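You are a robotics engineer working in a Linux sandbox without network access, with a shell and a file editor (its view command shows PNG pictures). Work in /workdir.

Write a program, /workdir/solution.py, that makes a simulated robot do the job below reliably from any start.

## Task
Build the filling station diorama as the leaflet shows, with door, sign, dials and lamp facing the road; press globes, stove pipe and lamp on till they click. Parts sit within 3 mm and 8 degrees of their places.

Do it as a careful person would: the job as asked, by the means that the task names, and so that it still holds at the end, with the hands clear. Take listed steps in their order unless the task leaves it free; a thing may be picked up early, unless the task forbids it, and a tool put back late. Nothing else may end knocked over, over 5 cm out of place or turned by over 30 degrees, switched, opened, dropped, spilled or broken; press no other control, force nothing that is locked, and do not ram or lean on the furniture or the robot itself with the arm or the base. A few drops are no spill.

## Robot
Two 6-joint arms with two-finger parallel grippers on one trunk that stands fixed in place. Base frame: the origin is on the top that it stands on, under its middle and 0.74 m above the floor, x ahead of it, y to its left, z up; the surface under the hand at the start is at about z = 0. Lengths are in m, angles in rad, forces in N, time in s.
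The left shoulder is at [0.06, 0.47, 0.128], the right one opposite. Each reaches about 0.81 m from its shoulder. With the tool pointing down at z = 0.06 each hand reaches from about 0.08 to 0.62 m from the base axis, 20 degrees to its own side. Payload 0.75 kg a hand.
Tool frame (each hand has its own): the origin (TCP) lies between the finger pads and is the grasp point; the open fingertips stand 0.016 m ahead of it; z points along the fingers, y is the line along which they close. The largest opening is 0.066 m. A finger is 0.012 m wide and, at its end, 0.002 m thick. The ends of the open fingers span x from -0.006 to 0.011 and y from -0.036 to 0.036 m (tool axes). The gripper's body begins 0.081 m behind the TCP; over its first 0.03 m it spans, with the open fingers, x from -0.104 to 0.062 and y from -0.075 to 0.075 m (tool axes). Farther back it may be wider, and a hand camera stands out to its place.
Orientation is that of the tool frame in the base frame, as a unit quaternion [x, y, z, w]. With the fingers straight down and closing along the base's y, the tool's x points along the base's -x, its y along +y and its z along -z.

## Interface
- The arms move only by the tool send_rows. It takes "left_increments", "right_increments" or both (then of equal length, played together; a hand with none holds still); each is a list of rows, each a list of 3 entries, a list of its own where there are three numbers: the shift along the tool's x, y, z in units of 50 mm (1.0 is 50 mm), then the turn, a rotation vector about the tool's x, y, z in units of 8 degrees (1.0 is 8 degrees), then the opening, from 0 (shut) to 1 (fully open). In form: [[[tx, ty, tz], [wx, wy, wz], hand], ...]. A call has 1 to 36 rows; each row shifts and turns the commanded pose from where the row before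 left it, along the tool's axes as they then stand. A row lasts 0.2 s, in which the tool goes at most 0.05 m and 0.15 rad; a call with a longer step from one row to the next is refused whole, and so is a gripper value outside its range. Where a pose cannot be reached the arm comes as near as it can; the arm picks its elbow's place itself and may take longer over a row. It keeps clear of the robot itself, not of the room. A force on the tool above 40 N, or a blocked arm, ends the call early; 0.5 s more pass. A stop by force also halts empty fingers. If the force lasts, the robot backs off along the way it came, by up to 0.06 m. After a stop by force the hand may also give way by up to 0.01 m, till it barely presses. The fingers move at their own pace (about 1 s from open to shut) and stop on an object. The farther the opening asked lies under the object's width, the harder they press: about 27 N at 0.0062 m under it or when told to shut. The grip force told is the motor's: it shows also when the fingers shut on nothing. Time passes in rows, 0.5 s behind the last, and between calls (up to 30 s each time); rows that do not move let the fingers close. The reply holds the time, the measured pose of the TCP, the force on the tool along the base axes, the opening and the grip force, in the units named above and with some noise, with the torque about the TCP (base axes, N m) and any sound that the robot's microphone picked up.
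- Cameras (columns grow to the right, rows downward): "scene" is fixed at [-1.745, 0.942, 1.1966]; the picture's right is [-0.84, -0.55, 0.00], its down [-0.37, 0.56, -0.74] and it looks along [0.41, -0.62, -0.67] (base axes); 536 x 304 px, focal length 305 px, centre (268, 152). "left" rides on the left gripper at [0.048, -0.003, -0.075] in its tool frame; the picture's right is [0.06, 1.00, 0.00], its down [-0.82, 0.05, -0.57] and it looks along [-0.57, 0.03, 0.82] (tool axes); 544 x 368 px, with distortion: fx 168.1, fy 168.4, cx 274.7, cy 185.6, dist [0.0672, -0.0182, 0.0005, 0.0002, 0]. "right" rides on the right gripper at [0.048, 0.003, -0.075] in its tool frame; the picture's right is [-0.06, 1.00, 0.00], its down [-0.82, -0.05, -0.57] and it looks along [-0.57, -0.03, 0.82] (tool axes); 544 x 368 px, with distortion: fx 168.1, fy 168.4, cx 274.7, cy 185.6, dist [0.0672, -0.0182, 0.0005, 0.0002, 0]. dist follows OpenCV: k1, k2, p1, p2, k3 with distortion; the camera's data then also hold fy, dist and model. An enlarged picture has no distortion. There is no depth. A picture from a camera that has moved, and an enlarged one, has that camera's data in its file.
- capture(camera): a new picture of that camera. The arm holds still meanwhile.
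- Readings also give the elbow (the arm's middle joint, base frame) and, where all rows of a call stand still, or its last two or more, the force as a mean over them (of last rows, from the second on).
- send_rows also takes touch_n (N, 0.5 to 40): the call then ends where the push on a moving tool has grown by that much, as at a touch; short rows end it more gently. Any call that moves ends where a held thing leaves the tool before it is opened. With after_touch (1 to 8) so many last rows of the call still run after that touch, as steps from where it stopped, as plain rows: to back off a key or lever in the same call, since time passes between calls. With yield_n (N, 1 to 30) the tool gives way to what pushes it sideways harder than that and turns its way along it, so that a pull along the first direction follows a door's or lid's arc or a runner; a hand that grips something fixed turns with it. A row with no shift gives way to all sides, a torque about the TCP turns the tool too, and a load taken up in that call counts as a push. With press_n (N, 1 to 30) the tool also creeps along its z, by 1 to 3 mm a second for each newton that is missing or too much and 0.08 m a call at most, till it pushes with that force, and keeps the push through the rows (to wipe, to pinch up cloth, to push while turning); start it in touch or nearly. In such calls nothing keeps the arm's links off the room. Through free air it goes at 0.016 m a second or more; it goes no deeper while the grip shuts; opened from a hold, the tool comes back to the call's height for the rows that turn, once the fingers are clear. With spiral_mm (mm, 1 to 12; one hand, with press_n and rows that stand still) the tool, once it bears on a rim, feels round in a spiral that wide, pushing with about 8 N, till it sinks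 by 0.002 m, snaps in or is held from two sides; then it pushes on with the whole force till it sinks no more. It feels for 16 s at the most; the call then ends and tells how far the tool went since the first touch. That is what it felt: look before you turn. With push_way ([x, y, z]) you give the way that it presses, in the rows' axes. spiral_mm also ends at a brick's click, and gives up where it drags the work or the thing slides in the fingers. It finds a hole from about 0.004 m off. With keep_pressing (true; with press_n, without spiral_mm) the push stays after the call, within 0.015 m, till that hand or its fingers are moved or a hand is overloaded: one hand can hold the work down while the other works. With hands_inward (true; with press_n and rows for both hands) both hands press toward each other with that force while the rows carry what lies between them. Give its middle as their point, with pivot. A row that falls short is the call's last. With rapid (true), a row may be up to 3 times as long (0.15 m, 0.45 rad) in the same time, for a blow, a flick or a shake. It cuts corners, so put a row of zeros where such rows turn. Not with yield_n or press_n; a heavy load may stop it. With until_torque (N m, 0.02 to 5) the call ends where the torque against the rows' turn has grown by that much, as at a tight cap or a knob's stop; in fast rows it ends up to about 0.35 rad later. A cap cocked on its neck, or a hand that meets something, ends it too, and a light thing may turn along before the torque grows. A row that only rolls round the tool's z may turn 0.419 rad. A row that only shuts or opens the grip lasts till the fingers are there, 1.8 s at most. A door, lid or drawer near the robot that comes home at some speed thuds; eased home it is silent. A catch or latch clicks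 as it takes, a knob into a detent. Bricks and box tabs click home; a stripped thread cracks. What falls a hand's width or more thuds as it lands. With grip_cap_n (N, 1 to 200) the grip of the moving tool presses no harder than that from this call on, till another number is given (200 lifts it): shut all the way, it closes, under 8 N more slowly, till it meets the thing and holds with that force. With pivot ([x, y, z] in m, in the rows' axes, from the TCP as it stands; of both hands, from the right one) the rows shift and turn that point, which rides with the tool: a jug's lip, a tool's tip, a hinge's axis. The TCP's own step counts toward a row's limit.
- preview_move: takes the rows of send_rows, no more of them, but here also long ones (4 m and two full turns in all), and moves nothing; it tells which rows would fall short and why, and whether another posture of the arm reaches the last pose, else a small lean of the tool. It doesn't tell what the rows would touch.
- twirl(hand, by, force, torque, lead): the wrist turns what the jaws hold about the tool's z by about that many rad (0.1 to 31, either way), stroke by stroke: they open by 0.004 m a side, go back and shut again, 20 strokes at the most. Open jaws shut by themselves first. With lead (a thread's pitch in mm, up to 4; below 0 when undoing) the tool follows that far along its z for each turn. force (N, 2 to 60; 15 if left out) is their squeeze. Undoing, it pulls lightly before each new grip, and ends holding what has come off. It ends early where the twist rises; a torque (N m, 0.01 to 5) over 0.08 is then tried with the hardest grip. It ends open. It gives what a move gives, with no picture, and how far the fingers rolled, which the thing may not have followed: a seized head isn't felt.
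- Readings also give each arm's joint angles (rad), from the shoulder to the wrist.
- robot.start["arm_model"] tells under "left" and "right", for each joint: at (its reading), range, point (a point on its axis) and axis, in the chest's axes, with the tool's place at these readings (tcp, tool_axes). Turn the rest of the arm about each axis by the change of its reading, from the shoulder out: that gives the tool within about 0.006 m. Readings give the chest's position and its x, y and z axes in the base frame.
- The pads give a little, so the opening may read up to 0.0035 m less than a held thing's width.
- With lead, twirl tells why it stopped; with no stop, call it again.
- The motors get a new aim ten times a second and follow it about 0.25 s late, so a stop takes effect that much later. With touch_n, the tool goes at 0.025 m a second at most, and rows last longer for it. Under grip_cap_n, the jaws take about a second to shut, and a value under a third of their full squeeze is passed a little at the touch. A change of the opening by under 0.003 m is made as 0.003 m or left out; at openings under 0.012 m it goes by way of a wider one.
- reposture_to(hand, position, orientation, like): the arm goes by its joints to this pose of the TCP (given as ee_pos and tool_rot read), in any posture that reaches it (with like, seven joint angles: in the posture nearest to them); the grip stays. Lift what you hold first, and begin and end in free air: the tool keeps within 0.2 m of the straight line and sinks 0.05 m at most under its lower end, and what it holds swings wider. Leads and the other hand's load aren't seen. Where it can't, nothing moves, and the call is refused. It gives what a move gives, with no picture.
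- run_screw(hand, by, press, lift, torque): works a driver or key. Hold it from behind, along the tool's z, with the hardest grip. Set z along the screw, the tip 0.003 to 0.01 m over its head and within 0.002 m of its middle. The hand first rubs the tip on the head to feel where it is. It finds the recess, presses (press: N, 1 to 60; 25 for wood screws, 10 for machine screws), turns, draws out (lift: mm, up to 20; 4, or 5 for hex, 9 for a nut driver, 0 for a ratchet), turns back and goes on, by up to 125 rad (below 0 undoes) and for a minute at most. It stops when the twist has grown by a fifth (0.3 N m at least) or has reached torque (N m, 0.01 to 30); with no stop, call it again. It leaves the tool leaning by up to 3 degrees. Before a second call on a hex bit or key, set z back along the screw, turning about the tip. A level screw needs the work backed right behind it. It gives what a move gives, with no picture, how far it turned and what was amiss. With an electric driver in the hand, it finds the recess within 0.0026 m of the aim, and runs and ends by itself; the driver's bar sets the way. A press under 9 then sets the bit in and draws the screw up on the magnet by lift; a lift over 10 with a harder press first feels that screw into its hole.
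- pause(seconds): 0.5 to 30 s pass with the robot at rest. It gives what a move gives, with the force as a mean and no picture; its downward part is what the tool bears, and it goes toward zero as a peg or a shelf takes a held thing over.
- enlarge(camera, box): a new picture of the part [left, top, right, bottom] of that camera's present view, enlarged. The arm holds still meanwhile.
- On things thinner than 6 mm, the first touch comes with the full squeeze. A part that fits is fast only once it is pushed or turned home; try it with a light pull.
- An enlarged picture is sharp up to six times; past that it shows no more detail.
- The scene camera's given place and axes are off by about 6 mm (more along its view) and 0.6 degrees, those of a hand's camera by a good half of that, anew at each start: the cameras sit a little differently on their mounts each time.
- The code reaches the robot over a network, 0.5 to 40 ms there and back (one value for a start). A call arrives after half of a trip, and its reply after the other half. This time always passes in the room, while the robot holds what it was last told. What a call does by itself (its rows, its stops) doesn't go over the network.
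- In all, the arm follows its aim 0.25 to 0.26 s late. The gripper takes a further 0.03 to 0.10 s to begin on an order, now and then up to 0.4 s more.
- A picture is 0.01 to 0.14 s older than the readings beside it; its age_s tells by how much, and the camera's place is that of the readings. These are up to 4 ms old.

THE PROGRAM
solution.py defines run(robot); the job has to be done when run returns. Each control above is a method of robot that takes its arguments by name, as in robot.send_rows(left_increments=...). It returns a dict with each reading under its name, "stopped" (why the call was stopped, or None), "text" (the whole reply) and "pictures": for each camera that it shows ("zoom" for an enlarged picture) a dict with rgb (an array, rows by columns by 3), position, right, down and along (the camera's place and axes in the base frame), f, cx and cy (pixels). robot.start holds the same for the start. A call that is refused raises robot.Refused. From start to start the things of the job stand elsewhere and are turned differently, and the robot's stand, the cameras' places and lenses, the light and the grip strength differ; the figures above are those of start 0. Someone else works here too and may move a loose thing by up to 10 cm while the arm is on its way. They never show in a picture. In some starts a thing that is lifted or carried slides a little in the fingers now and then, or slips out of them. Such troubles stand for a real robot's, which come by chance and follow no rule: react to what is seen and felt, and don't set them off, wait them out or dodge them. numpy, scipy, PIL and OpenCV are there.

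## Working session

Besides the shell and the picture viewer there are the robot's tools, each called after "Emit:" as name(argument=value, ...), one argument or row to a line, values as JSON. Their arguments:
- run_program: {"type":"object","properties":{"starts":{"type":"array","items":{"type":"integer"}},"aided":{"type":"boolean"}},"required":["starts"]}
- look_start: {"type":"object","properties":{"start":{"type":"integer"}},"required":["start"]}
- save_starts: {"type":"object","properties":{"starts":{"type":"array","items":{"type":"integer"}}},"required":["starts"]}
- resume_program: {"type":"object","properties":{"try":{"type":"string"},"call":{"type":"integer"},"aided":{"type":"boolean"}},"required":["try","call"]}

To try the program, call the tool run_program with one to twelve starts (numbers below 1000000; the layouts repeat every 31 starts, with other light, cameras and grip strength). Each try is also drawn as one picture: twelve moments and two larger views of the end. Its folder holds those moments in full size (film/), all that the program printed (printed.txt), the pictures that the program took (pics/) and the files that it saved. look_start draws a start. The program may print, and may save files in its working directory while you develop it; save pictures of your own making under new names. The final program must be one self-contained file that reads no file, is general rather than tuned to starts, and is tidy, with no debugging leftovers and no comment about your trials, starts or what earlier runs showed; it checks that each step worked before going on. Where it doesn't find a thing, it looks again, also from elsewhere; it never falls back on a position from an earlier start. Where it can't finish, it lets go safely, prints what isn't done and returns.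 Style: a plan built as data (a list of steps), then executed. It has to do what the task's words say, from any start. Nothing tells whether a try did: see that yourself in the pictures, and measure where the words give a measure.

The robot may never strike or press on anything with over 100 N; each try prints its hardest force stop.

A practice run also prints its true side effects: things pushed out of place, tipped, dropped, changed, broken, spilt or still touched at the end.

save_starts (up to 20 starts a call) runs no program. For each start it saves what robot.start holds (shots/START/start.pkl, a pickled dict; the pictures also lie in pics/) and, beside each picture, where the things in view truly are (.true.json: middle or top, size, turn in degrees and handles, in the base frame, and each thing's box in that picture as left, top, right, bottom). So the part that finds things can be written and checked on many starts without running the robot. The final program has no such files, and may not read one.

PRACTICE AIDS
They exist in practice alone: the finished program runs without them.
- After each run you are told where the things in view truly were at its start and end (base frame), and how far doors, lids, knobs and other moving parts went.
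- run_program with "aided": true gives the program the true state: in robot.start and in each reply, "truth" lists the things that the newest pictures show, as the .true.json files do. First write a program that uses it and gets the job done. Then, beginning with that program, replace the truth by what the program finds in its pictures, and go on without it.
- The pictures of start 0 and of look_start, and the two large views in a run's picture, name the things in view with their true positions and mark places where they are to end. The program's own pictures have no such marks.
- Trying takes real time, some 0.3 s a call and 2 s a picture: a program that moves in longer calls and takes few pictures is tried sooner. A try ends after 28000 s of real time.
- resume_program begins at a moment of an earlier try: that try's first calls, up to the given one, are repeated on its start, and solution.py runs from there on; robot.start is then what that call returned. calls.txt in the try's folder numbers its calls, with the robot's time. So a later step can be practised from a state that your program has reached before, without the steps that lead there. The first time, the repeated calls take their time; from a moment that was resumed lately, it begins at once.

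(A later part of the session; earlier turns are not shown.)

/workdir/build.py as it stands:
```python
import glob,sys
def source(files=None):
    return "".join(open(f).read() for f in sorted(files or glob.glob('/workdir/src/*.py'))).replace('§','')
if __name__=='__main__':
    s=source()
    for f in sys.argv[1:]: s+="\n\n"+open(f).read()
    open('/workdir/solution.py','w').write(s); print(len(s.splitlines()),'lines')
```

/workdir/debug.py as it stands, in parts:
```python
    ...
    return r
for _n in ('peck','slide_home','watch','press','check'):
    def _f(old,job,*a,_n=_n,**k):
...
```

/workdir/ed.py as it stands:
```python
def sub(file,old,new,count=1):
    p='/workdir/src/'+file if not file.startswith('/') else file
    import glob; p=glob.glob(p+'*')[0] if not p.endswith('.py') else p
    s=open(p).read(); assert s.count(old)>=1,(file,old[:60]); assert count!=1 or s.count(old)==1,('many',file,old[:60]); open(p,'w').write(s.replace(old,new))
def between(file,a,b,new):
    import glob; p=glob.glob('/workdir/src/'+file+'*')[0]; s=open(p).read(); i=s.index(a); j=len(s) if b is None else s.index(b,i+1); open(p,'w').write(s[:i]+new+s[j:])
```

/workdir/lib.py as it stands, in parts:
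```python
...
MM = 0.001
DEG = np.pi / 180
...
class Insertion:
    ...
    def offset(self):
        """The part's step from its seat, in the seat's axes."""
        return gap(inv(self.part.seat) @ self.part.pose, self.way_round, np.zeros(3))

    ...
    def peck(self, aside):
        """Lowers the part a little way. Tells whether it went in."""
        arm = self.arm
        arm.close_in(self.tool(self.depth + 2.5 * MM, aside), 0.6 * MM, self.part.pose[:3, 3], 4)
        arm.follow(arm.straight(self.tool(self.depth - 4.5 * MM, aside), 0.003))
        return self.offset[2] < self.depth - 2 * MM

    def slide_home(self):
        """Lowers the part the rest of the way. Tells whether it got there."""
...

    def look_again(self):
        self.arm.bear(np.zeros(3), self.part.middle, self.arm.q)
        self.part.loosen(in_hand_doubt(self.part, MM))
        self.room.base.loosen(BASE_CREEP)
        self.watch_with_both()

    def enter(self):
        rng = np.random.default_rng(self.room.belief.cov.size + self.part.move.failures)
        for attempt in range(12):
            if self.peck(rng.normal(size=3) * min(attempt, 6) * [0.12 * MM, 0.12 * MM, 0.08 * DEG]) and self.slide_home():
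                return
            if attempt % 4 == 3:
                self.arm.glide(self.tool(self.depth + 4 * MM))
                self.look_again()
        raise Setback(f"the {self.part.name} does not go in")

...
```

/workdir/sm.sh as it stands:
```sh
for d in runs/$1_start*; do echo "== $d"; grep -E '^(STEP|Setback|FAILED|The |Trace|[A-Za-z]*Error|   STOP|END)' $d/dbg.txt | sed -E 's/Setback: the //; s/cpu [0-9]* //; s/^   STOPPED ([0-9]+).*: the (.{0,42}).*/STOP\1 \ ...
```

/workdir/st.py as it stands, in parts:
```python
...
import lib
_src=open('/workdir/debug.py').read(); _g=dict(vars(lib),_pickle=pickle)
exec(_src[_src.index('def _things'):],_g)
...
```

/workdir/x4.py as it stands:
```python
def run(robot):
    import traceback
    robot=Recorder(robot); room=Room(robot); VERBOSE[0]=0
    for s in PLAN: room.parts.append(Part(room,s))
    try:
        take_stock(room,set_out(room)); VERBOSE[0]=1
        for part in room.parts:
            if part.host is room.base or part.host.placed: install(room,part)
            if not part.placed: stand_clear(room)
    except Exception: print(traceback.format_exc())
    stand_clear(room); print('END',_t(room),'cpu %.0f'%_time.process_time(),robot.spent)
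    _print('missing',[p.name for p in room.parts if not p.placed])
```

```bash
cd /workdir && python - <<'E'
from ed import *
sub('75','''            if self.peck(rng.normal(size=3) * min(attempt, 6) * [0.12 * MM, 0.12 * MM, 0.08 * DEG]) and self.slide_home():
                return
''','''            aside = rng.normal(size=3) * min(attempt, 6) * [0.12 * MM, 0.12 * MM, 0.08 * DEG]
            if self.peck(aside) and self.slide_home() and self.faces_right():
                return
''')
sub('75','''    def look_again(self):''','''    def faces_right(self):
        """Whether a part that may roll between the pads still faces the right way."""
        if not self.part.kind.rolls:
            return True
        self.look_again()
        return abs(self.offset[5]) < 3 * DEG

    def look_again(self):''')
sub('/workdir/debug.py',"('peck','slide_home',","('peck','slide_home','faces_right',")
E
python build.py debug.py x4.py && timeout 200 python -u t46.py 019_7 $(ls runs/019_start7/ck | sort -n | head -1 | cut -d. -f1) | cut -c1-70 | tr '\n' '|'
```

```text
2618 lines
counter              station right az -150 out 130 up 50 0.3s|left side wall       right az -105 out 170 up 100 0.2s|right side wall      right az -75 out 130 up 50 0.2s|back wall            right az -130 out 130 up 50 0.1s|shop front           right az -130 out 130 up 50 0.2s|roof                 left az 130 out 130 up 50 0.3s|stove pipe           left az 75 out 130 up 100 0.2s|sign                 right az -105 out 230 up 50 0.2s|oil drum             left az 105 out 170 up 150 0.2s|fence                left az 75 out 130 up 50 0.2s|pump island          left az 75 out 170 up 100 0.1s|red pump             left az 75 out 230 up 50 0.1s|yellow pump          left az 105 out 170 up 100 0.2s|lamp                 left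 az 150 out 130 up 50 0.2s|red pump's globe     left az 105 out 130 up 150 0.2s|yellow pump's globe  right az -105 out 170 up 50 0.2s|
```

Emit:
run_program(
  starts=[32,33,34,35,39,42,44,45,48,31,36,49],
)

```text
start 32: the program ran to its end; ended at 1179 s after 704 calls; force stops 0; side effects: none; picture: runs/020_start32/film.png
truly, at the start (base frame, m): shop counter middle [0.199, 0.306, 0.021], turned -158.0 degrees; brick back wall middle [0.477, 0.311, 0.047], turned -90.0 degrees; brick side wall middle [0.405, 0.336, 0.047], turned -90.0 degrees; brick side wall middle [0.333, 0.336, 0.047], turned -90.0 degrees; shop front middle [0.345, 0.216, 0.047], turned 0.0 degrees; flat roof middle [0.458, -0.288, 0.02], turned 75.0 degrees; garage sign middle [0.477, 0.201, 0.024], turned -90.0 degrees; pump island middle [0.328, -0.232, 0.019], turned -83.0 degrees; red petrol pump middle [0.181, -0.257, 0.009], turned 121.0 degrees; yellow petrol pump middle [0.261, -0.178, 0.04], turned 101.0 degrees; oil drum middle [0.276, -0.438, 0.011], turned -176.0 degrees; picket fence middle [0.247, 0.196, 0.029], turned -90.0 degrees; stove pipe middle [0.254, -0.338, 0.017], turned -9.0 degrees; pump globe middle [0.193, 0.257, 0.009], turned 61.0 degrees; pump globe middle [0.189, -0.2, 0.009], turned 23.0 degrees; street lamp middle [0.391, -0.403, 0.014], turned -89.0 degrees
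truly, at the end (base frame, m): brick side wall middle [0.417, 0.006, 0.063], turned 180.0 degrees; shop front middle [0.385, 0.056, 0.063], turned -90.0 degrees; flat roof middle [0.416, 0.056, 0.112], turned -90.0 degrees; garage sign middle [0.385, 0.055, 0.125], turned -90.0 degrees; pump island middle [0.329, -0.064, 0.035], turned -90.0 degrees; red petrol pump middle [0.33, -0.041, 0.067], turned -90.0 degrees; yellow petrol pump middle [0.33, -0.086, 0.067], turned -90.0 degrees; oil drum middle [0.422, -0.041, 0.041], turned -39.0 degrees; picket fence middle [0.452, -0.088, 0.045], turned -90.0 degrees; stove pipe middle [0.436, 0.016, 0.129], turned 177.0 degrees; pump globe middle [0.33, -0.041, 0.104], turned -89.0 degrees; pump globe middle [0.33, -0.086, 0.104], turned 89.0 degrees; street lamp middle [0.387, -0.127, 0.078], turned -90.0 degrees
missing []

start 33: the program ran to its end; ended at 1181 s after 670 calls; force stops 0; side effects: none; picture: runs/020_start33/film.png
truly, at the start (base frame, m): shop counter middle [0.176, 0.4, 0.01], turned 7.0 degrees; brick back wall middle [0.427, 0.311, 0.047], turned -90.0 degrees; brick side wall middle [0.355, 0.336, 0.047], turned -90.0 degrees; brick side wall middle [0.283, 0.336, 0.047], turned -90.0 degrees; shop front middle [0.295, 0.216, 0.047], turned 0.0 degrees; flat roof middle [0.407, -0.259, 0.02], turned -88.0 degrees; garage sign middle [0.427, 0.201, 0.024], turned -90.0 degrees; pump island middle [0.286, -0.255, 0.019], turned 64.0 degrees; red petrol pump middle [0.2, -0.073, 0.04], turned -21.0 degrees; yellow petrol pump middle [0.176, -0.115, 0.04], turned 43.0 degrees; oil drum middle [0.22, -0.336, 0.025], turned -54.0 degrees; stove pipe middle [0.289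, -0.374, 0.017], turned 165.0 degrees; pump globe middle [0.289, 0.162, 0.018], turned -11.0 degrees; street lamp middle [0.343, -0.398, 0.013], turned -85.0 degrees; diorama base middle [0.325, -0.009, 0.059], turned -90.0 degrees; blue project board middle [0.315, -0.009, 0.01], turned -90.0 degrees
truly, at the end (base frame, m): shop counter middle [0.176, 0.4, 0.01], turned 7.0 degrees; brick side wall middle [0.367, 0.006, 0.063], turned -180.0 degrees; brick side wall middle [0.366, 0.106, 0.063], turned 0.0 degrees; shop front middle [0.336, 0.056, 0.063], turned -90.0 degrees; flat roof middle [0.366, 0.057, 0.112], turned -90.0 degrees; garage sign middle [0.334, 0.056, 0.125], turned -90.0 degrees; pump island middle [0.28, -0.064, 0.035], turned 90.0 degrees; red petrol pump middle [0.28, -0.041, 0.067], turned -90.0 degrees; yellow petrol pump middle [0.28, -0.087, 0.067], turned -90.0 degrees; oil drum middle [0.372, -0.041, 0.041], turned 144.0 degrees; picket fence middle [0.401, -0.088, 0.045], turned -90.0 degrees; stove pipe middle [0.386, 0.017, 0.129], turned -175.0 degrees; pump globe middle [0.28, -0.041, 0.104], turned 120.0 degrees; pump globe middle [0.28, -0.087, 0.104], turned 74.0 degrees; street lamp middle [0.337, -0.127, 0.078], turned -91.0 degrees
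missing ['counter']

start 34: the program ran to its end; ended at 1369 s after 884 calls; force stops 6, the hardest at 43 N; side effects: none; picture: runs/020_start34/film.png
truly, at the start (base frame, m): shop counter middle [0.225, 0.351, 0.024], turned -94.0 degrees; brick back wall middle [0.427, 0.311, 0.047], turned -90.0 degrees; brick side wall middle [0.355, 0.336, 0.047], turned -90.0 degrees; brick side wall middle [0.283, 0.336, 0.047], turned -90.0 degrees; shop front middle [0.295, 0.216, 0.047], turned 0.0 degrees; flat roof middle [0.407, -0.259, 0.02], turned -88.0 degrees; garage sign middle [0.427, 0.201, 0.024], turned -90.0 degrees; pump island middle [0.31, -0.254, 0.019], turned 86.0 degrees; yellow petrol pump middle [0.202, -0.063, 0.04], turned 83.0 degrees; oil drum middle [0.199, -0.39, 0.025], turned -80.0 degrees; picket fence middle [0.197, 0.196, 0.029], turned -90.0 degrees; stove pipe middle [0.453, -0.42, 0.008], turned -65.0 degrees; pump globe middle [0.27, 0.167, 0.018], turned 106.0 degrees; pump globe middle [0.195, 0.084, 0.018], turned -96.0 degrees; street lamp middle [0.326, -0.403, 0.013], turned -85.0 degrees; diorama base middle [0.325, -0.009, 0.059], turned -90.0 degrees
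truly, at the end (base frame, m): shop counter middle [0.368, 0.055, 0.04], turned 90.0 degrees; brick side wall middle [0.366, 0.005, 0.063], turned 180.0 degrees; brick side wall middle [0.365, 0.105, 0.063], turned 0.0 degrees; shop front middle [0.245, 0.37, 0.016], turned 114.0 degrees; flat roof middle [0.365, 0.056, 0.112], turned -90.0 degrees; garage sign middle [0.335, 0.056, 0.125], turned -90.0 degrees; pump island middle [0.279, -0.065, 0.035], turned -90.0 degrees; red petrol pump middle [0.279, -0.042, 0.067], turned -90.0 degrees; yellow petrol pump middle [0.279, -0.088, 0.067], turned -90.0 degrees; oil drum middle [0.37, -0.042, 0.041], turned 164.0 degrees; picket fence middle [0.401, -0.089, 0.045], turned -90.0 degrees; stove pipe middle [0.385, 0.016, 0.129], turned -36.0 degrees; pump globe middle [0.274, 0.154, 0.018], turned 101.0 degrees; pump globe middle [0.279, -0.042, 0.104], turned 54.0 degrees; street lamp middle [0.336, -0.128, 0.078], turned -88.0 degrees
missing ['shop front', "yellow pump's globe"]

start 35: the program ran to its end; ended at 1095 s after 673 calls; force stops 0; side effects: none; picture: runs/020_start35/film.png
truly, at the start (base frame, m): shop counter middle [0.229, 0.295, 0.024], turned 176.0 degrees; brick back wall middle [0.477, 0.311, 0.047], turned -90.0 degrees; brick side wall middle [0.405, 0.336, 0.047], turned -90.0 degrees; brick side wall middle [0.333, 0.336, 0.047], turned -90.0 degrees; shop front middle [0.345, 0.216, 0.047], turned 0.0 degrees; flat roof middle [0.457, -0.259, 0.02], turned -88.0 degrees; garage sign middle [0.477, 0.201, 0.024], turned -90.0 degrees; pump island middle [0.344, -0.243, 0.019], turned 106.0 degrees; red petrol pump middle [0.178, -0.077, 0.009], turned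 -86.0 degrees; yellow petrol pump middle [0.261, -0.265, 0.04], turned 75.0 degrees; oil drum middle [0.329, -0.437, 0.012], turned -174.0 degrees; picket fence middle [0.247, 0.196, 0.029], turned -90.0 degrees; stove pipe middle [0.44, -0.406, 0.013], turned 165.0 degrees; pump globe middle [0.233, -0.151, 0.018], turned 100.0 degrees; pump globe middle [0.242, -0.105, 0.018], turned -50.0 degrees; street lamp middle [0.264, -0.404, 0.014], turned 0.0 degrees
truly, at the end (base frame, m): brick side wall middle [0.416, 0.106, 0.063], turned 180.0 degrees; brick side wall middle [0.416, 0.006, 0.063], turned 180.0 degrees; shop front middle [0.385, 0.056, 0.063], turned -90.0 degrees; flat roof middle [0.416, 0.056, 0.112], turned -90.0 degrees; garage sign middle [0.385, 0.056, 0.125], turned -90.0 degrees; pump island middle [0.329, -0.064, 0.035], turned 90.0 degrees; red petrol pump middle [0.329, -0.041, 0.067], turned -90.0 degrees; yellow petrol pump middle [0.329, -0.087, 0.067], turned -90.0 degrees; oil drum middle [0.421, -0.041, 0.041], turned 93.0 degrees; picket fence middle [0.451, -0.089, 0.045], turned -90.0 degrees; stove pipe middle [0.436, 0.016, 0.129], turned 115.0 degrees; pump globe middle [0.329, -0.041, 0.104], turned 63.0 degrees; pump globe middle [0.329, -0.087, 0.104], turned -125.0 degrees; street lamp middle [0.386, -0.127, 0.078], turned -90.0 degrees
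missing []

start 39: the program ran to its end; ended at 1567 s after 980 calls; force stops 2, the hardest at 52 N; side effects: none; picture: runs/020_start39/film.png
truly, at the start (base frame, m): shop counter middle [0.444, 0.324, 0.024], turned 81.0 degrees; brick back wall middle [0.477, 0.311, 0.047], turned -90.0 degrees; brick side wall middle [0.405, 0.336, 0.047], turned -90.0 degrees; brick side wall middle [0.333, 0.336, 0.047], turned -90.0 degrees; shop front middle [0.345, 0.216, 0.047], turned 0.0 degrees; flat roof middle [0.457, -0.259, 0.02], turned -88.0 degrees; garage sign middle [0.477, 0.201, 0.024], turned -90.0 degrees; pump island middle [0.36, -0.254, 0.019], turned 86.0 degrees; red petrol pump middle [0.241, -0.064, 0.04], turned 44.0 degrees; yellow petrol pump middle [0.239, -0.027, 0.04], turned 10.0 degrees; oil drum middle [0.236, -0.32, 0.025], turned 145.0 degrees; picket fence middle [0.247, 0.196, 0.029], turned -90.0 degrees; stove pipe middle [0.268, -0.424, 0.008], turned -75.0 degrees; pump globe middle [0.198, 0.214, 0.013], turned -118.0 degrees; pump globe middle [0.193, -0.092, 0.009], turned -18.0 degrees; street lamp middle [0.47, -0.386, 0.013], turned -75.0 degrees
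truly, at the end (base frame, m): brick side wall middle [0.416, 0.106, 0.063], turned 180.0 degrees; brick side wall middle [0.416, 0.006, 0.063], turned 180.0 degrees; shop front middle [0.385, 0.056, 0.063], turned -90.0 degrees; flat roof middle [0.416, 0.055, 0.112], turned -90.0 degrees; garage sign middle [0.385, 0.056, 0.125], turned -90.0 degrees; pump island middle [0.329, -0.064, 0.035], turned -90.0 degrees; red petrol pump middle [0.33, -0.041, 0.067], turned -90.0 degrees; yellow petrol pump middle [0.33, -0.087, 0.067], turned -90.0 degrees; oil drum middle [0.421, -0.041, 0.041], turned -24.0 degrees; picket fence middle [0.451, -0.089, 0.045], turned -90.0 degrees; stove pipe middle [0.436, 0.015, 0.129], turned -101.0 degrees; pump globe middle [0.33, -0.041, 0.104], turned -105.0 degrees; pump globe middle [0.33, -0.087, 0.104], turned 2.0 degrees; street lamp middle [0.387, -0.127, 0.078], turned -90.0 degrees
missing []

start 42: the program ran to its end; ended at 1025 s after 687 calls; force stops 0; side effects: none; picture: runs/020_start42/film.png
truly, at the start (base frame, m): shop counter middle [0.298, 0.358, 0.01], turned -43.0 degrees; brick back wall middle [0.477, 0.261, 0.047], turned -90.0 degrees; brick side wall middle [0.405, 0.286, 0.047], turned -90.0 degrees; brick side wall middle [0.333, 0.286, 0.047], turned -90.0 degrees; shop front middle [0.345, 0.166, 0.047], turned 0.0 degrees; flat roof middle [0.457, -0.309, 0.02], turned -88.0 degrees; garage sign middle [0.477, 0.151, 0.024], turned -90.0 degrees; pump island middle [0.338, -0.274, 0.019], turned -15.0 degrees; red petrol pump middle [0.232, -0.287, 0.04], turned -124.0 degrees; yellow petrol pump middle [0.234, -0.18, 0.04], turned 2.0 degrees; oil drum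 middle [0.236, -0.426, 0.025], turned 17.0 degrees; picket fence middle [0.247, 0.146, 0.029], turned -90.0 degrees; stove pipe middle [0.375, -0.458, 0.013], turned -9.0 degrees; pump globe middle [0.191, 0.22, 0.009], turned 132.0 degrees; pump globe middle [0.225, -0.082, 0.018], turned -180.0 degrees; street lamp middle [0.38, -0.364, 0.017], turned 172.0 degrees
truly, at the end (base frame, m): brick side wall middle [0.416, 0.056, 0.063], turned 180.0 degrees; brick side wall middle [0.417, -0.044, 0.063], turned 180.0 degrees; shop front middle [0.385, 0.006, 0.063], turned -90.0 degrees; flat roof middle [0.416, 0.006, 0.112], turned -90.0 degrees; garage sign middle [0.385, 0.007, 0.125], turned -90.0 degrees; pump island middle [0.329, -0.114, 0.035], turned -90.0 degrees; red petrol pump middle [0.33, -0.091, 0.067], turned -90.0 degrees; yellow petrol pump middle [0.329, -0.137, 0.067], turned -90.0 degrees; oil drum middle [0.421, -0.091, 0.041], turned -88.0 degrees; picket fence middle [0.451, -0.139, 0.045], turned -90.0 degrees; stove pipe middle [0.436, -0.034, 0.129], turned 177.0 degrees; pump globe middle [0.329, -0.137, 0.104], turned 100.0 degrees; pump globe middle [0.33, -0.091, 0.104], turned -134.0 degrees; street lamp middle [0.387, -0.177, 0.078], turned -90.0 degrees; diorama base middle [0.375, -0.059, 0.059], turned -90.0 degrees; blue project board middle [0.365, -0.059, 0.01], turned -90.0 degrees
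missing []

start 44: the program ran to its end; ended at 1237 s after 773 calls; force stops 0; side effects: none; picture: runs/020_start44/film.png
truly, at the start (base frame, m): shop counter middle [0.209, 0.413, 0.01], turned 2.0 degrees; brick back wall middle [0.427, 0.311, 0.047], turned -90.0 degrees; brick side wall middle [0.355, 0.336, 0.047], turned -90.0 degrees; brick side wall middle [0.283, 0.336, 0.047], turned -90.0 degrees; shop front middle [0.295, 0.216, 0.047], turned 0.0 degrees; flat roof middle [0.407, -0.259, 0.02], turned -88.0 degrees; garage sign middle [0.427, 0.201, 0.024], turned -90.0 degrees; pump island middle [0.287, -0.217, 0.019], turned -26.0 degrees; red petrol pump middle [0.191, -0.092, 0.04], turned -123.0 degrees; yellow petrol pump middle [0.18, -0.142, 0.04], turned -24.0 degrees; picket fence middle [0.197, 0.196, 0.029], turned -90.0 degrees; stove pipe middle [0.265, -0.346, 0.017], turned 175.0 degrees; pump globe middle [0.282, 0.178, 0.018], turned 31.0 degrees; street lamp middle [0.322, -0.341, 0.017], turned 137.0 degrees; diorama base middle [0.325, -0.009, 0.059], turned -90.0 degrees; blue project board middle [0.315, -0.009, 0.01], turned -90.0 degrees
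truly, at the end (base frame, m): brick side wall middle [0.366, 0.006, 0.063], turned -180.0 degrees; brick side wall middle [0.366, 0.106, 0.063], turned 0.0 degrees; shop front middle [0.335, 0.056, 0.063], turned -90.0 degrees; flat roof middle [0.366, 0.057, 0.112], turned -90.0 degrees; garage sign middle [0.334, 0.057, 0.125], turned -90.0 degrees; pump island middle [0.279, -0.064, 0.035], turned -90.0 degrees; red petrol pump middle [0.279, -0.041, 0.067], turned -90.0 degrees; yellow petrol pump middle [0.279, -0.088, 0.067], turned -90.0 degrees; oil drum middle [0.216, -0.376, 0.025], turned 104.0 degrees; picket fence middle [0.401, -0.089, 0.045], turned -90.0 degrees; stove pipe middle [0.386, 0.017, 0.129], turned 93.0 degrees; pump globe middle [0.279, -0.088, 0.104], turned -13.0 degrees; pump globe middle [0.279, -0.041, 0.104], turned 42.0 degrees; street lamp middle [0.337, -0.127, 0.078], turned -91.0 degrees
missing ['oil drum']

start 45: the program ran to its end; ended at 1007 s after 629 calls; force stops 0; side effects: none; picture: runs/020_start45/film.png
truly, at the start (base frame, m): shop counter middle [0.241, 0.265, 0.024], turned -14.0 degrees; brick back wall middle [0.427, 0.261, 0.047], turned -90.0 degrees; brick side wall middle [0.355, 0.286, 0.047], turned -90.0 degrees; brick side wall middle [0.283, 0.286, 0.047], turned -90.0 degrees; shop front middle [0.295, 0.166, 0.047], turned 0.0 degrees; flat roof middle [0.407, -0.309, 0.02], turned -88.0 degrees; garage sign middle [0.427, 0.151, 0.024], turned -90.0 degrees; pump island middle [0.31, -0.304, 0.019], turned 86.0 degrees; picket fence middle [0.197, 0.146, 0.029], turned -90.0 degrees; street lamp middle [0.479, -0.383, 0.013], turned 57.0 degrees; diorama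 base middle [0.325, -0.059, 0.059], turned -90.0 degrees; blue project board middle [0.315, -0.059, 0.01], turned -90.0 degrees; diorama leaflet middle [0.587, -0.09, 0.133], turned -88.0 degrees
truly, at the end (base frame, m): brick side wall middle [0.366, -0.043, 0.063], turned 180.0 degrees; shop front middle [0.335, 0.007, 0.063], turned -90.0 degrees; flat roof middle [0.366, 0.007, 0.112], turned -90.0 degrees; garage sign middle [0.335, 0.007, 0.125], turned -90.0 degrees; pump island middle [0.28, -0.113, 0.035], turned 90.0 degrees; red petrol pump middle [0.28, -0.09, 0.067], turned -90.0 degrees; yellow petrol pump middle [0.28, -0.136, 0.067], turned -90.0 degrees; oil drum middle [0.371, -0.091, 0.041], turned -76.0 degrees; picket fence middle [0.401, -0.139, 0.045], turned -90.0 degrees; stove pipe middle [0.386, -0.033, 0.129], turned -59.0 degrees; pump globe middle [0.28, -0.09, 0.104], turned -120.0 degrees; pump globe middle [0.28, -0.136, 0.104], turned 91.0 degrees; street lamp middle [0.337, -0.177, 0.078], turned -90.0 degrees; diorama base middle [0.325, -0.059, 0.059], turned -90.0 degrees; blue project board middle [0.315, -0.059, 0.01], turned -90.0 degrees
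missing []

start 48: the program ran to its end; ended at 1108 s after 671 calls; force stops 8, the hardest at 65 N; side effects: fs globe1 is still touched; picture: runs/020_start48/film.png
truly, at the start (base frame, m): shop counter middle [0.248, 0.279, 0.024], turned -108.0 degrees; brick back wall middle [0.477, 0.311, 0.047], turned -90.0 degrees; brick side wall middle [0.405, 0.336, 0.047], turned -90.0 degrees; brick side wall middle [0.333, 0.336, 0.047], turned -90.0 degrees; shop front middle [0.345, 0.216, 0.047], turned 0.0 degrees; flat roof middle [0.473, -0.238, 0.02], turned -87.0 degrees; garage sign middle [0.477, 0.201, 0.024], turned -90.0 degrees; pump island middle [0.36, -0.254, 0.019], turned 86.0 degrees; yellow petrol pump middle [0.307, -0.242, 0.04], turned -128.0 degrees; oil drum middle [0.344, -0.354, 0.025], turned 160.0 degrees; picket fence middle [0.247, 0.196, 0.029], turned -90.0 degrees; stove pipe middle [0.218, -0.409, 0.008], turned -96.0 degrees; pump globe middle [0.433, 0.212, 0.018], turned -105.0 degrees; pump globe middle [0.343, 0.16, 0.018], turned 121.0 degrees; street lamp middle [0.518, -0.368, 0.013], turned -8.0 degrees; diorama base middle [0.375, -0.009, 0.059], turned -90.0 degrees
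truly, at the end (base frame, m): shop counter middle [0.418, 0.056, 0.04], turned 90.0 degrees; brick back wall middle [0.446, 0.056, 0.063], turned 90.0 degrees; brick side wall middle [0.415, 0.106, 0.063], turned 180.0 degrees; brick side wall middle [0.415, 0.006, 0.063], turned 179.0 degrees; shop front middle [0.384, 0.056, 0.063], turned -90.0 degrees; flat roof middle [0.414, 0.056, 0.112], turned -90.0 degrees; garage sign middle [0.383, 0.056, 0.125], turned -90.0 degrees; pump island middle [0.328, -0.063, 0.035], turned 90.0 degrees; red petrol pump middle [0.328, -0.041, 0.067], turned -90.0 degrees; yellow petrol pump middle [0.328, -0.086, 0.067], turned -90.0 degrees; oil drum middle [0.419, -0.041, 0.041], turned 2.0 degrees; picket fence middle [0.449, -0.09, 0.045], turned -90.0 degrees; stove pipe middle [0.434, 0.016, 0.129], turned 66.0 degrees; pump globe middle [0.328, -0.041, 0.104], turned 89.0 degrees; pump globe middle [0.272, 0.419, 0.183], turned 26.0 degrees; street lamp middle [0.384, -0.127, 0.078], turned -90.0 degrees
missing ["yellow pump's globe"]

start 31: the program ran to its end; ended at 1132 s after 710 calls; force stops 0; side effects: none; picture: runs/020_start31/film.png
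truly, at the start (base frame, m): shop counter middle [0.271, 0.322, 0.024], turned -171.0 degrees; brick back wall middle [0.477, 0.261, 0.047], turned -90.0 degrees; brick side wall middle [0.405, 0.286, 0.047], turned -90.0 degrees; brick side wall middle [0.333, 0.286, 0.047], turned -90.0 degrees; shop front middle [0.345, 0.166, 0.047], turned 0.0 degrees; flat roof middle [0.475, -0.284, 0.02], turned 96.0 degrees; garage sign middle [0.477, 0.151, 0.024], turned -90.0 degrees; pump island middle [0.36, -0.304, 0.019], turned 86.0 degrees; yellow petrol pump middle [0.249, -0.313, 0.04], turned 29.0 degrees; oil drum middle [0.267, -0.358, 0.025], turned -119.0 degrees; picket fence middle [0.247, 0.146, 0.029], turned -90.0 degrees; stove pipe middle [0.325, -0.413, 0.017], turned 108.0 degrees; pump globe middle [0.336, 0.199, 0.018], turned 69.0 degrees; pump globe middle [0.26, -0.005, 0.018], turned -153.0 degrees; street lamp middle [0.22, -0.412, 0.013], turned -174.0 degrees; diorama base middle [0.375, -0.059, 0.059], turned -90.0 degrees
truly, at the end (base frame, m): brick side wall middle [0.416, -0.044, 0.063], turned 0.0 degrees; shop front middle [0.385, 0.007, 0.063], turned -90.0 degrees; flat roof middle [0.416, 0.007, 0.112], turned -90.0 degrees; garage sign middle [0.386, 0.007, 0.125], turned -90.0 degrees; pump island middle [0.329, -0.114, 0.035], turned -90.0 degrees; red petrol pump middle [0.329, -0.091, 0.067], turned -90.0 degrees; yellow petrol pump middle [0.329, -0.137, 0.067], turned -90.0 degrees; oil drum middle [0.421, -0.091, 0.041], turned -170.0 degrees; picket fence middle [0.451, -0.139, 0.045], turned -90.0 degrees; stove pipe middle [0.436, -0.033, 0.129], turned 87.0 degrees; pump globe middle [0.329, -0.091, 0.104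], turned 57.0 degrees; pump globe middle [0.329, -0.137, 0.104], turned 109.0 degrees; street lamp middle [0.387, -0.177, 0.078], turned -91.0 degrees; diorama base middle [0.375, -0.059, 0.059], turned -90.0 degrees; blue project board middle [0.365, -0.059, 0.01], turned -90.0 degrees
missing []

start 36: the program ran to its end; ended at 2646 s after 1796 calls; force stops 2, the hardest at 40 N; side effects: none; picture: runs/020_start36/film.png
truly, at the start (base frame, m): shop counter middle [0.319, 0.256, 0.024], turned 100.0 degrees; brick back wall middle [0.427, 0.211, 0.047], turned -90.0 degrees; brick side wall middle [0.355, 0.236, 0.047], turned -90.0 degrees; brick side wall middle [0.283, 0.236, 0.047], turned -90.0 degrees; shop front middle [0.295, 0.116, 0.047], turned 0.0 degrees; flat roof middle [0.407, -0.359, 0.02], turned -88.0 degrees; garage sign middle [0.427, 0.101, 0.024], turned -90.0 degrees; pump island middle [0.291, -0.316, 0.019], turned 126.0 degrees; oil drum middle [0.239, -0.489, 0.025], turned 36.0 degrees; picket fence middle [0.197, 0.096, 0.029], turned -90.0 degrees; stove pipe middle [0.33, -0.47, 0.017], turned 37.0 degrees; street lamp middle [0.463, -0.454, 0.013], turned 49.0 degrees; diorama base middle [0.325, -0.109, 0.059], turned -90.0 degrees; blue project board middle [0.315, -0.109, 0.01], turned -90.0 degrees; diorama leaflet middle [0.59, -0.094, 0.133], turned -92.0 degrees
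truly, at the end (base frame, m): brick back wall middle [0.272, 0.494, 0.038], turned 96.0 degrees; brick side wall middle [0.426, -0.062, 0.063], turned 4.0 degrees; brick side wall middle [0.419, 0.037, 0.063], turned -176.0 degrees; shop front middle [0.295, 0.116, 0.047], turned 0.0 degrees; flat roof middle [0.422, -0.012, 0.112], turned -86.0 degrees; garage sign middle [0.428, 0.123, 0.024], turned -90.0 degrees; pump island middle [0.343, -0.138, 0.035], turned -86.0 degrees; red petrol pump middle [0.342, -0.115, 0.067], turned -86.0 degrees; yellow petrol pump middle [0.345, -0.16, 0.067], turned -87.0 degrees; oil drum middle [0.434, -0.109, 0.041], turned -65.0 degrees; picket fence middle [0.197, 0.096, 0.029], turned -90.0 degrees; stove pipe middle [0.444, -0.051, 0.129], turned -174.0 degrees; pump globe middle [0.345, -0.16, 0.104], turned 28.0 degrees; pump globe middle [0.342, -0.115, 0.104], turned -174.0 degrees; street lamp middle [0.404, -0.197, 0.078], turned -87.0 degrees; blue project board middle [0.315, -0.109, 0.01], turned -90.0 degrees
missing ['right side wall', 'back wall', 'shop front', 'sign', 'fence']

start 49: the program ran to its end; ended at 983 s after 659 calls; force stops 0; side effects: none; picture: runs/020_start49/film.png
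truly, at the start (base frame, m): shop counter middle [0.205, 0.194, 0.024], turned 88.0 degrees; brick back wall middle [0.427, 0.211, 0.047], turned -90.0 degrees; brick side wall middle [0.355, 0.236, 0.047], turned -90.0 degrees; brick side wall middle [0.283, 0.236, 0.047], turned -90.0 degrees; shop front middle [0.295, 0.116, 0.047], turned 0.0 degrees; flat roof middle [0.373, -0.393, 0.02], turned -95.0 degrees; garage sign middle [0.427, 0.101, 0.024], turned -90.0 degrees; pump island middle [0.197, -0.303, 0.019], turned 175.0 degrees; red petrol pump middle [0.184, -0.218, 0.04], turned -11.0 degrees; yellow petrol pump middle [0.179, -0.257, 0.04], turned -84.0 degrees; oil drum middle [0.241, -0.463, 0.025], turned -74.0 degrees; picket fence middle [0.197, 0.096, 0.029], turned -90.0 degrees; stove pipe middle [0.294, -0.416, 0.017], turned 117.0 degrees; pump globe middle [0.176, -0.382, 0.018], turned 61.0 degrees; street lamp middle [0.288, -0.478, 0.018], turned -82.0 degrees; diorama base middle [0.325, -0.109, 0.059], turned -90.0 degrees
truly, at the end (base frame, m): brick side wall middle [0.366, -0.094, 0.063], turned 0.0 degrees; shop front middle [0.335, -0.044, 0.063], turned -90.0 degrees; flat roof middle [0.365, -0.044, 0.112], turned -90.0 degrees; garage sign middle [0.334, -0.044, 0.125], turned -90.0 degrees; pump island middle [0.279, -0.163, 0.035], turned 90.0 degrees; red petrol pump middle [0.279, -0.14, 0.067], turned -90.0 degrees; yellow petrol pump middle [0.279, -0.186, 0.067], turned -90.0 degrees; oil drum middle [0.371, -0.14, 0.041], turned -141.0 degrees; picket fence middle [0.401, -0.189, 0.045], turned -90.0 degrees; stove pipe middle [0.385, -0.084, 0.129], turned -176.0 degrees; pump globe middle [0.279, -0.186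, 0.104], turned -4.0 degrees; pump globe middle [0.279, -0.14, 0.104], turned -123.0 degrees; street lamp middle [0.337, -0.226, 0.078], turned -92.0 degrees; diorama base middle [0.325, -0.108, 0.059], turned -90.0 degrees; blue project board middle [0.315, -0.109, 0.01], turned -90.0 degrees; diorama leaflet middle [0.587, -0.134, 0.133], turned -90.0 degrees
missing []
```

```bash
cd /workdir && ls && wc -l src/*.py && bash sm.sh 020 2>&1 | cut -c1-220 | head -120
```

```text
an1.py
build.py
crop.py
debug.py
dev.py
ed.py
exlib.py
fake.py
fitdims.py
jl.py
kin_test.py
lg.py
lib.py
mont.py
pal.py
pics
plot.py
rp.py
runs
rv.py
rv2.py
shots
show.py
sm.sh
solution.py
src
src_ctx3
src_ctx4
src_ctx5
src_ctx6
src_ctx7
st.py
start0
t1.py
t10.py
t11.py
t12.py
t13.py
t14.py
t15.py
t16.py
t2.py
t20.py
t21.py
t22.py
t23.py
t24.py
t25.py
t26.py
t27.py
t28.py
t29.py
t3.py
t30.py
t30b.py
t31.py
t32.py
t33.py
t34.py
t35.py
t36.py
t37.py
t38.py
t39.py
t4.py
t40.py
t41.py
t42.py
t43.py
t44.py
t45.py
t46.py
t47.py
t48.py
t49.py
t5.py
t50.py
t51.py
t52.py
t6.py
t7.py
t8.py
t9.py
tab.py
v
x1.py
x2.py
x3.py
x4.py
    23 src/00_head.py
    58 src/05_paints.py
   213 src/10_geom.py
   185 src/20_models.py
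    79 src/25_kit.py
   225 src/30_vision.py
   364 src/35_detect.py
   120 src/40_kin.py
    76 src/45_belief.py
   174 src/50_arm.py
   250 src/55_room.py
    47 src/58_parts.py
   145 src/60_survey.py
   143 src/65_grasp.py
   146 src/70_handle.py
   142 src/75_insert.py
    57 src/80_job.py
    39 src/90_plan.py
  2486 total
== runs/020_start31
 665 yellow pump's globe|END 710 {'send_rows': [483, 866.544332742691], 'capture': [3|

== runs/020_start32
 661 yellow pump's globe|END 704 {'send_rows': [475, 885.1906740665436], 'capture': [|

== runs/020_start33
STEP 37 counter|counter cannot be gripped and carried as it seems to lie.|counter cannot be gripped and carried as it seems to lie.|counter cannot be gripped and carried as it seems to lie.|counter cannot be gripped and 
 603 yellow pump's globe|END 670 {'send_rows': [443, 836.0841829776764], 'capture': [|

== runs/020_start34
 218 shop front|shop front has left the fingers.|The shop front is nowhere to be seen.|FAILED shop front
 640 lamp|lamp cannot be gripped and carried as it seems to lie.
 752 yellow pump's globe|STOP772 force on the tool passed its limit at 41 N|STOP779 force on the tool passed its limit at 40 N|STOP816 force on the tool passed its limit at 40 N|STOP825 force on the tool passed its limit

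== runs/020_start35
 206 roof|roof is not where it was thought to be.
 635 yellow pump's globe|END 673 {'send_rows': [463, 861.7402622699738], 'capture': [|

== runs/020_start36
 160 right side wall|STOP189 force on the tool passed its limit at 40 N|STOP191 force on the tool passed its limit at 40 N|right side wall is not where it was put.|right side wall is not where it was thought to be.|The r
 327 back wall|back wall does not show over its place.|back wall does not show over its place.|back wall does not show over its place.|back wall does not show over its place.|left arm cannot reach there.|left arm cannot 
 426 shop front|shop front does not show before the fingers.|shop front does not show before the fingers.|shop front does not show before the fingers.|shop front does not show before the fingers.|shop front does not show
 575 sign|sign is not where it was thought to be.|sign was confused with the fence.|sign was confused with the fence.|sign was confused with the fence.|sign was confused with the fence.|sign was confused with the fence.|
 1357 fence|fence cannot be gripped and carried as it seems to lie.|fence cannot be gripped and carried as it seems to lie.|fence cannot be gripped and carried as it seems to lie.|fence cannot be gripped and carried as i
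 1448 red pump|red pump is not where it was thought to be.
 1724 yellow pump's globe|yellow pump's globe is not where it was thought to be.|yellow pump's globe is not where it was thought to be.|END 1796 {'send_rows': [800, 1510.9501297473907], 'capture':|

== runs/020_start39
 512 red pump|red pump is not where it was thought to be.
 744 red pump's globe|STOP764 force on the tool passed its limit at 52 N|STOP770 force on the tool passed its limit at 49 N
 842 yellow pump's globe|yellow pump's globe is not where it was thought to be.|yellow pump's globe cannot be gripped and carried as it seem|END 980 {'send_rows': [593, 1093.4664940834045], 'capture': |

== runs/020_start42
 641 yellow pump's globe|END 687 {'send_rows': [488, 806.1248276233673], 'capture': [|

== runs/020_start44
 388 oil drum|oil drum does not show before the fingers.|oil drum is not where it was thought to be.|STOP404 arm was blocked (upper arm on something ou|STOP405 arm was blocked (upper arm on something ou|STOP406 arm was b
 496 red pump|red pump is not where it was thought to be.
 704 yellow pump's globe|END 773 {'send_rows': [529, 909.9625475406647], 'capture': [|

== runs/020_start45
 539 red pump's globe|red pump's globe is not where it was thought to be.
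 590 yellow pump's globe|END 629 {'send_rows': [433, 818.6711971759796], 'capture': [|

== runs/020_start48
 631 yellow pump's globe|yellow pump's globe has slid too far in the fingers.|STOP656 force on the tool passed its limit at 45 N|STOP658 force on the tool passed its limit at 65 N|STOP660 force on the tool passed its lim

== runs/020_start49
 620 yellow pump's globe|END 659 {'send_rows': [470, 827.6515710353851], 'capture': [|
```

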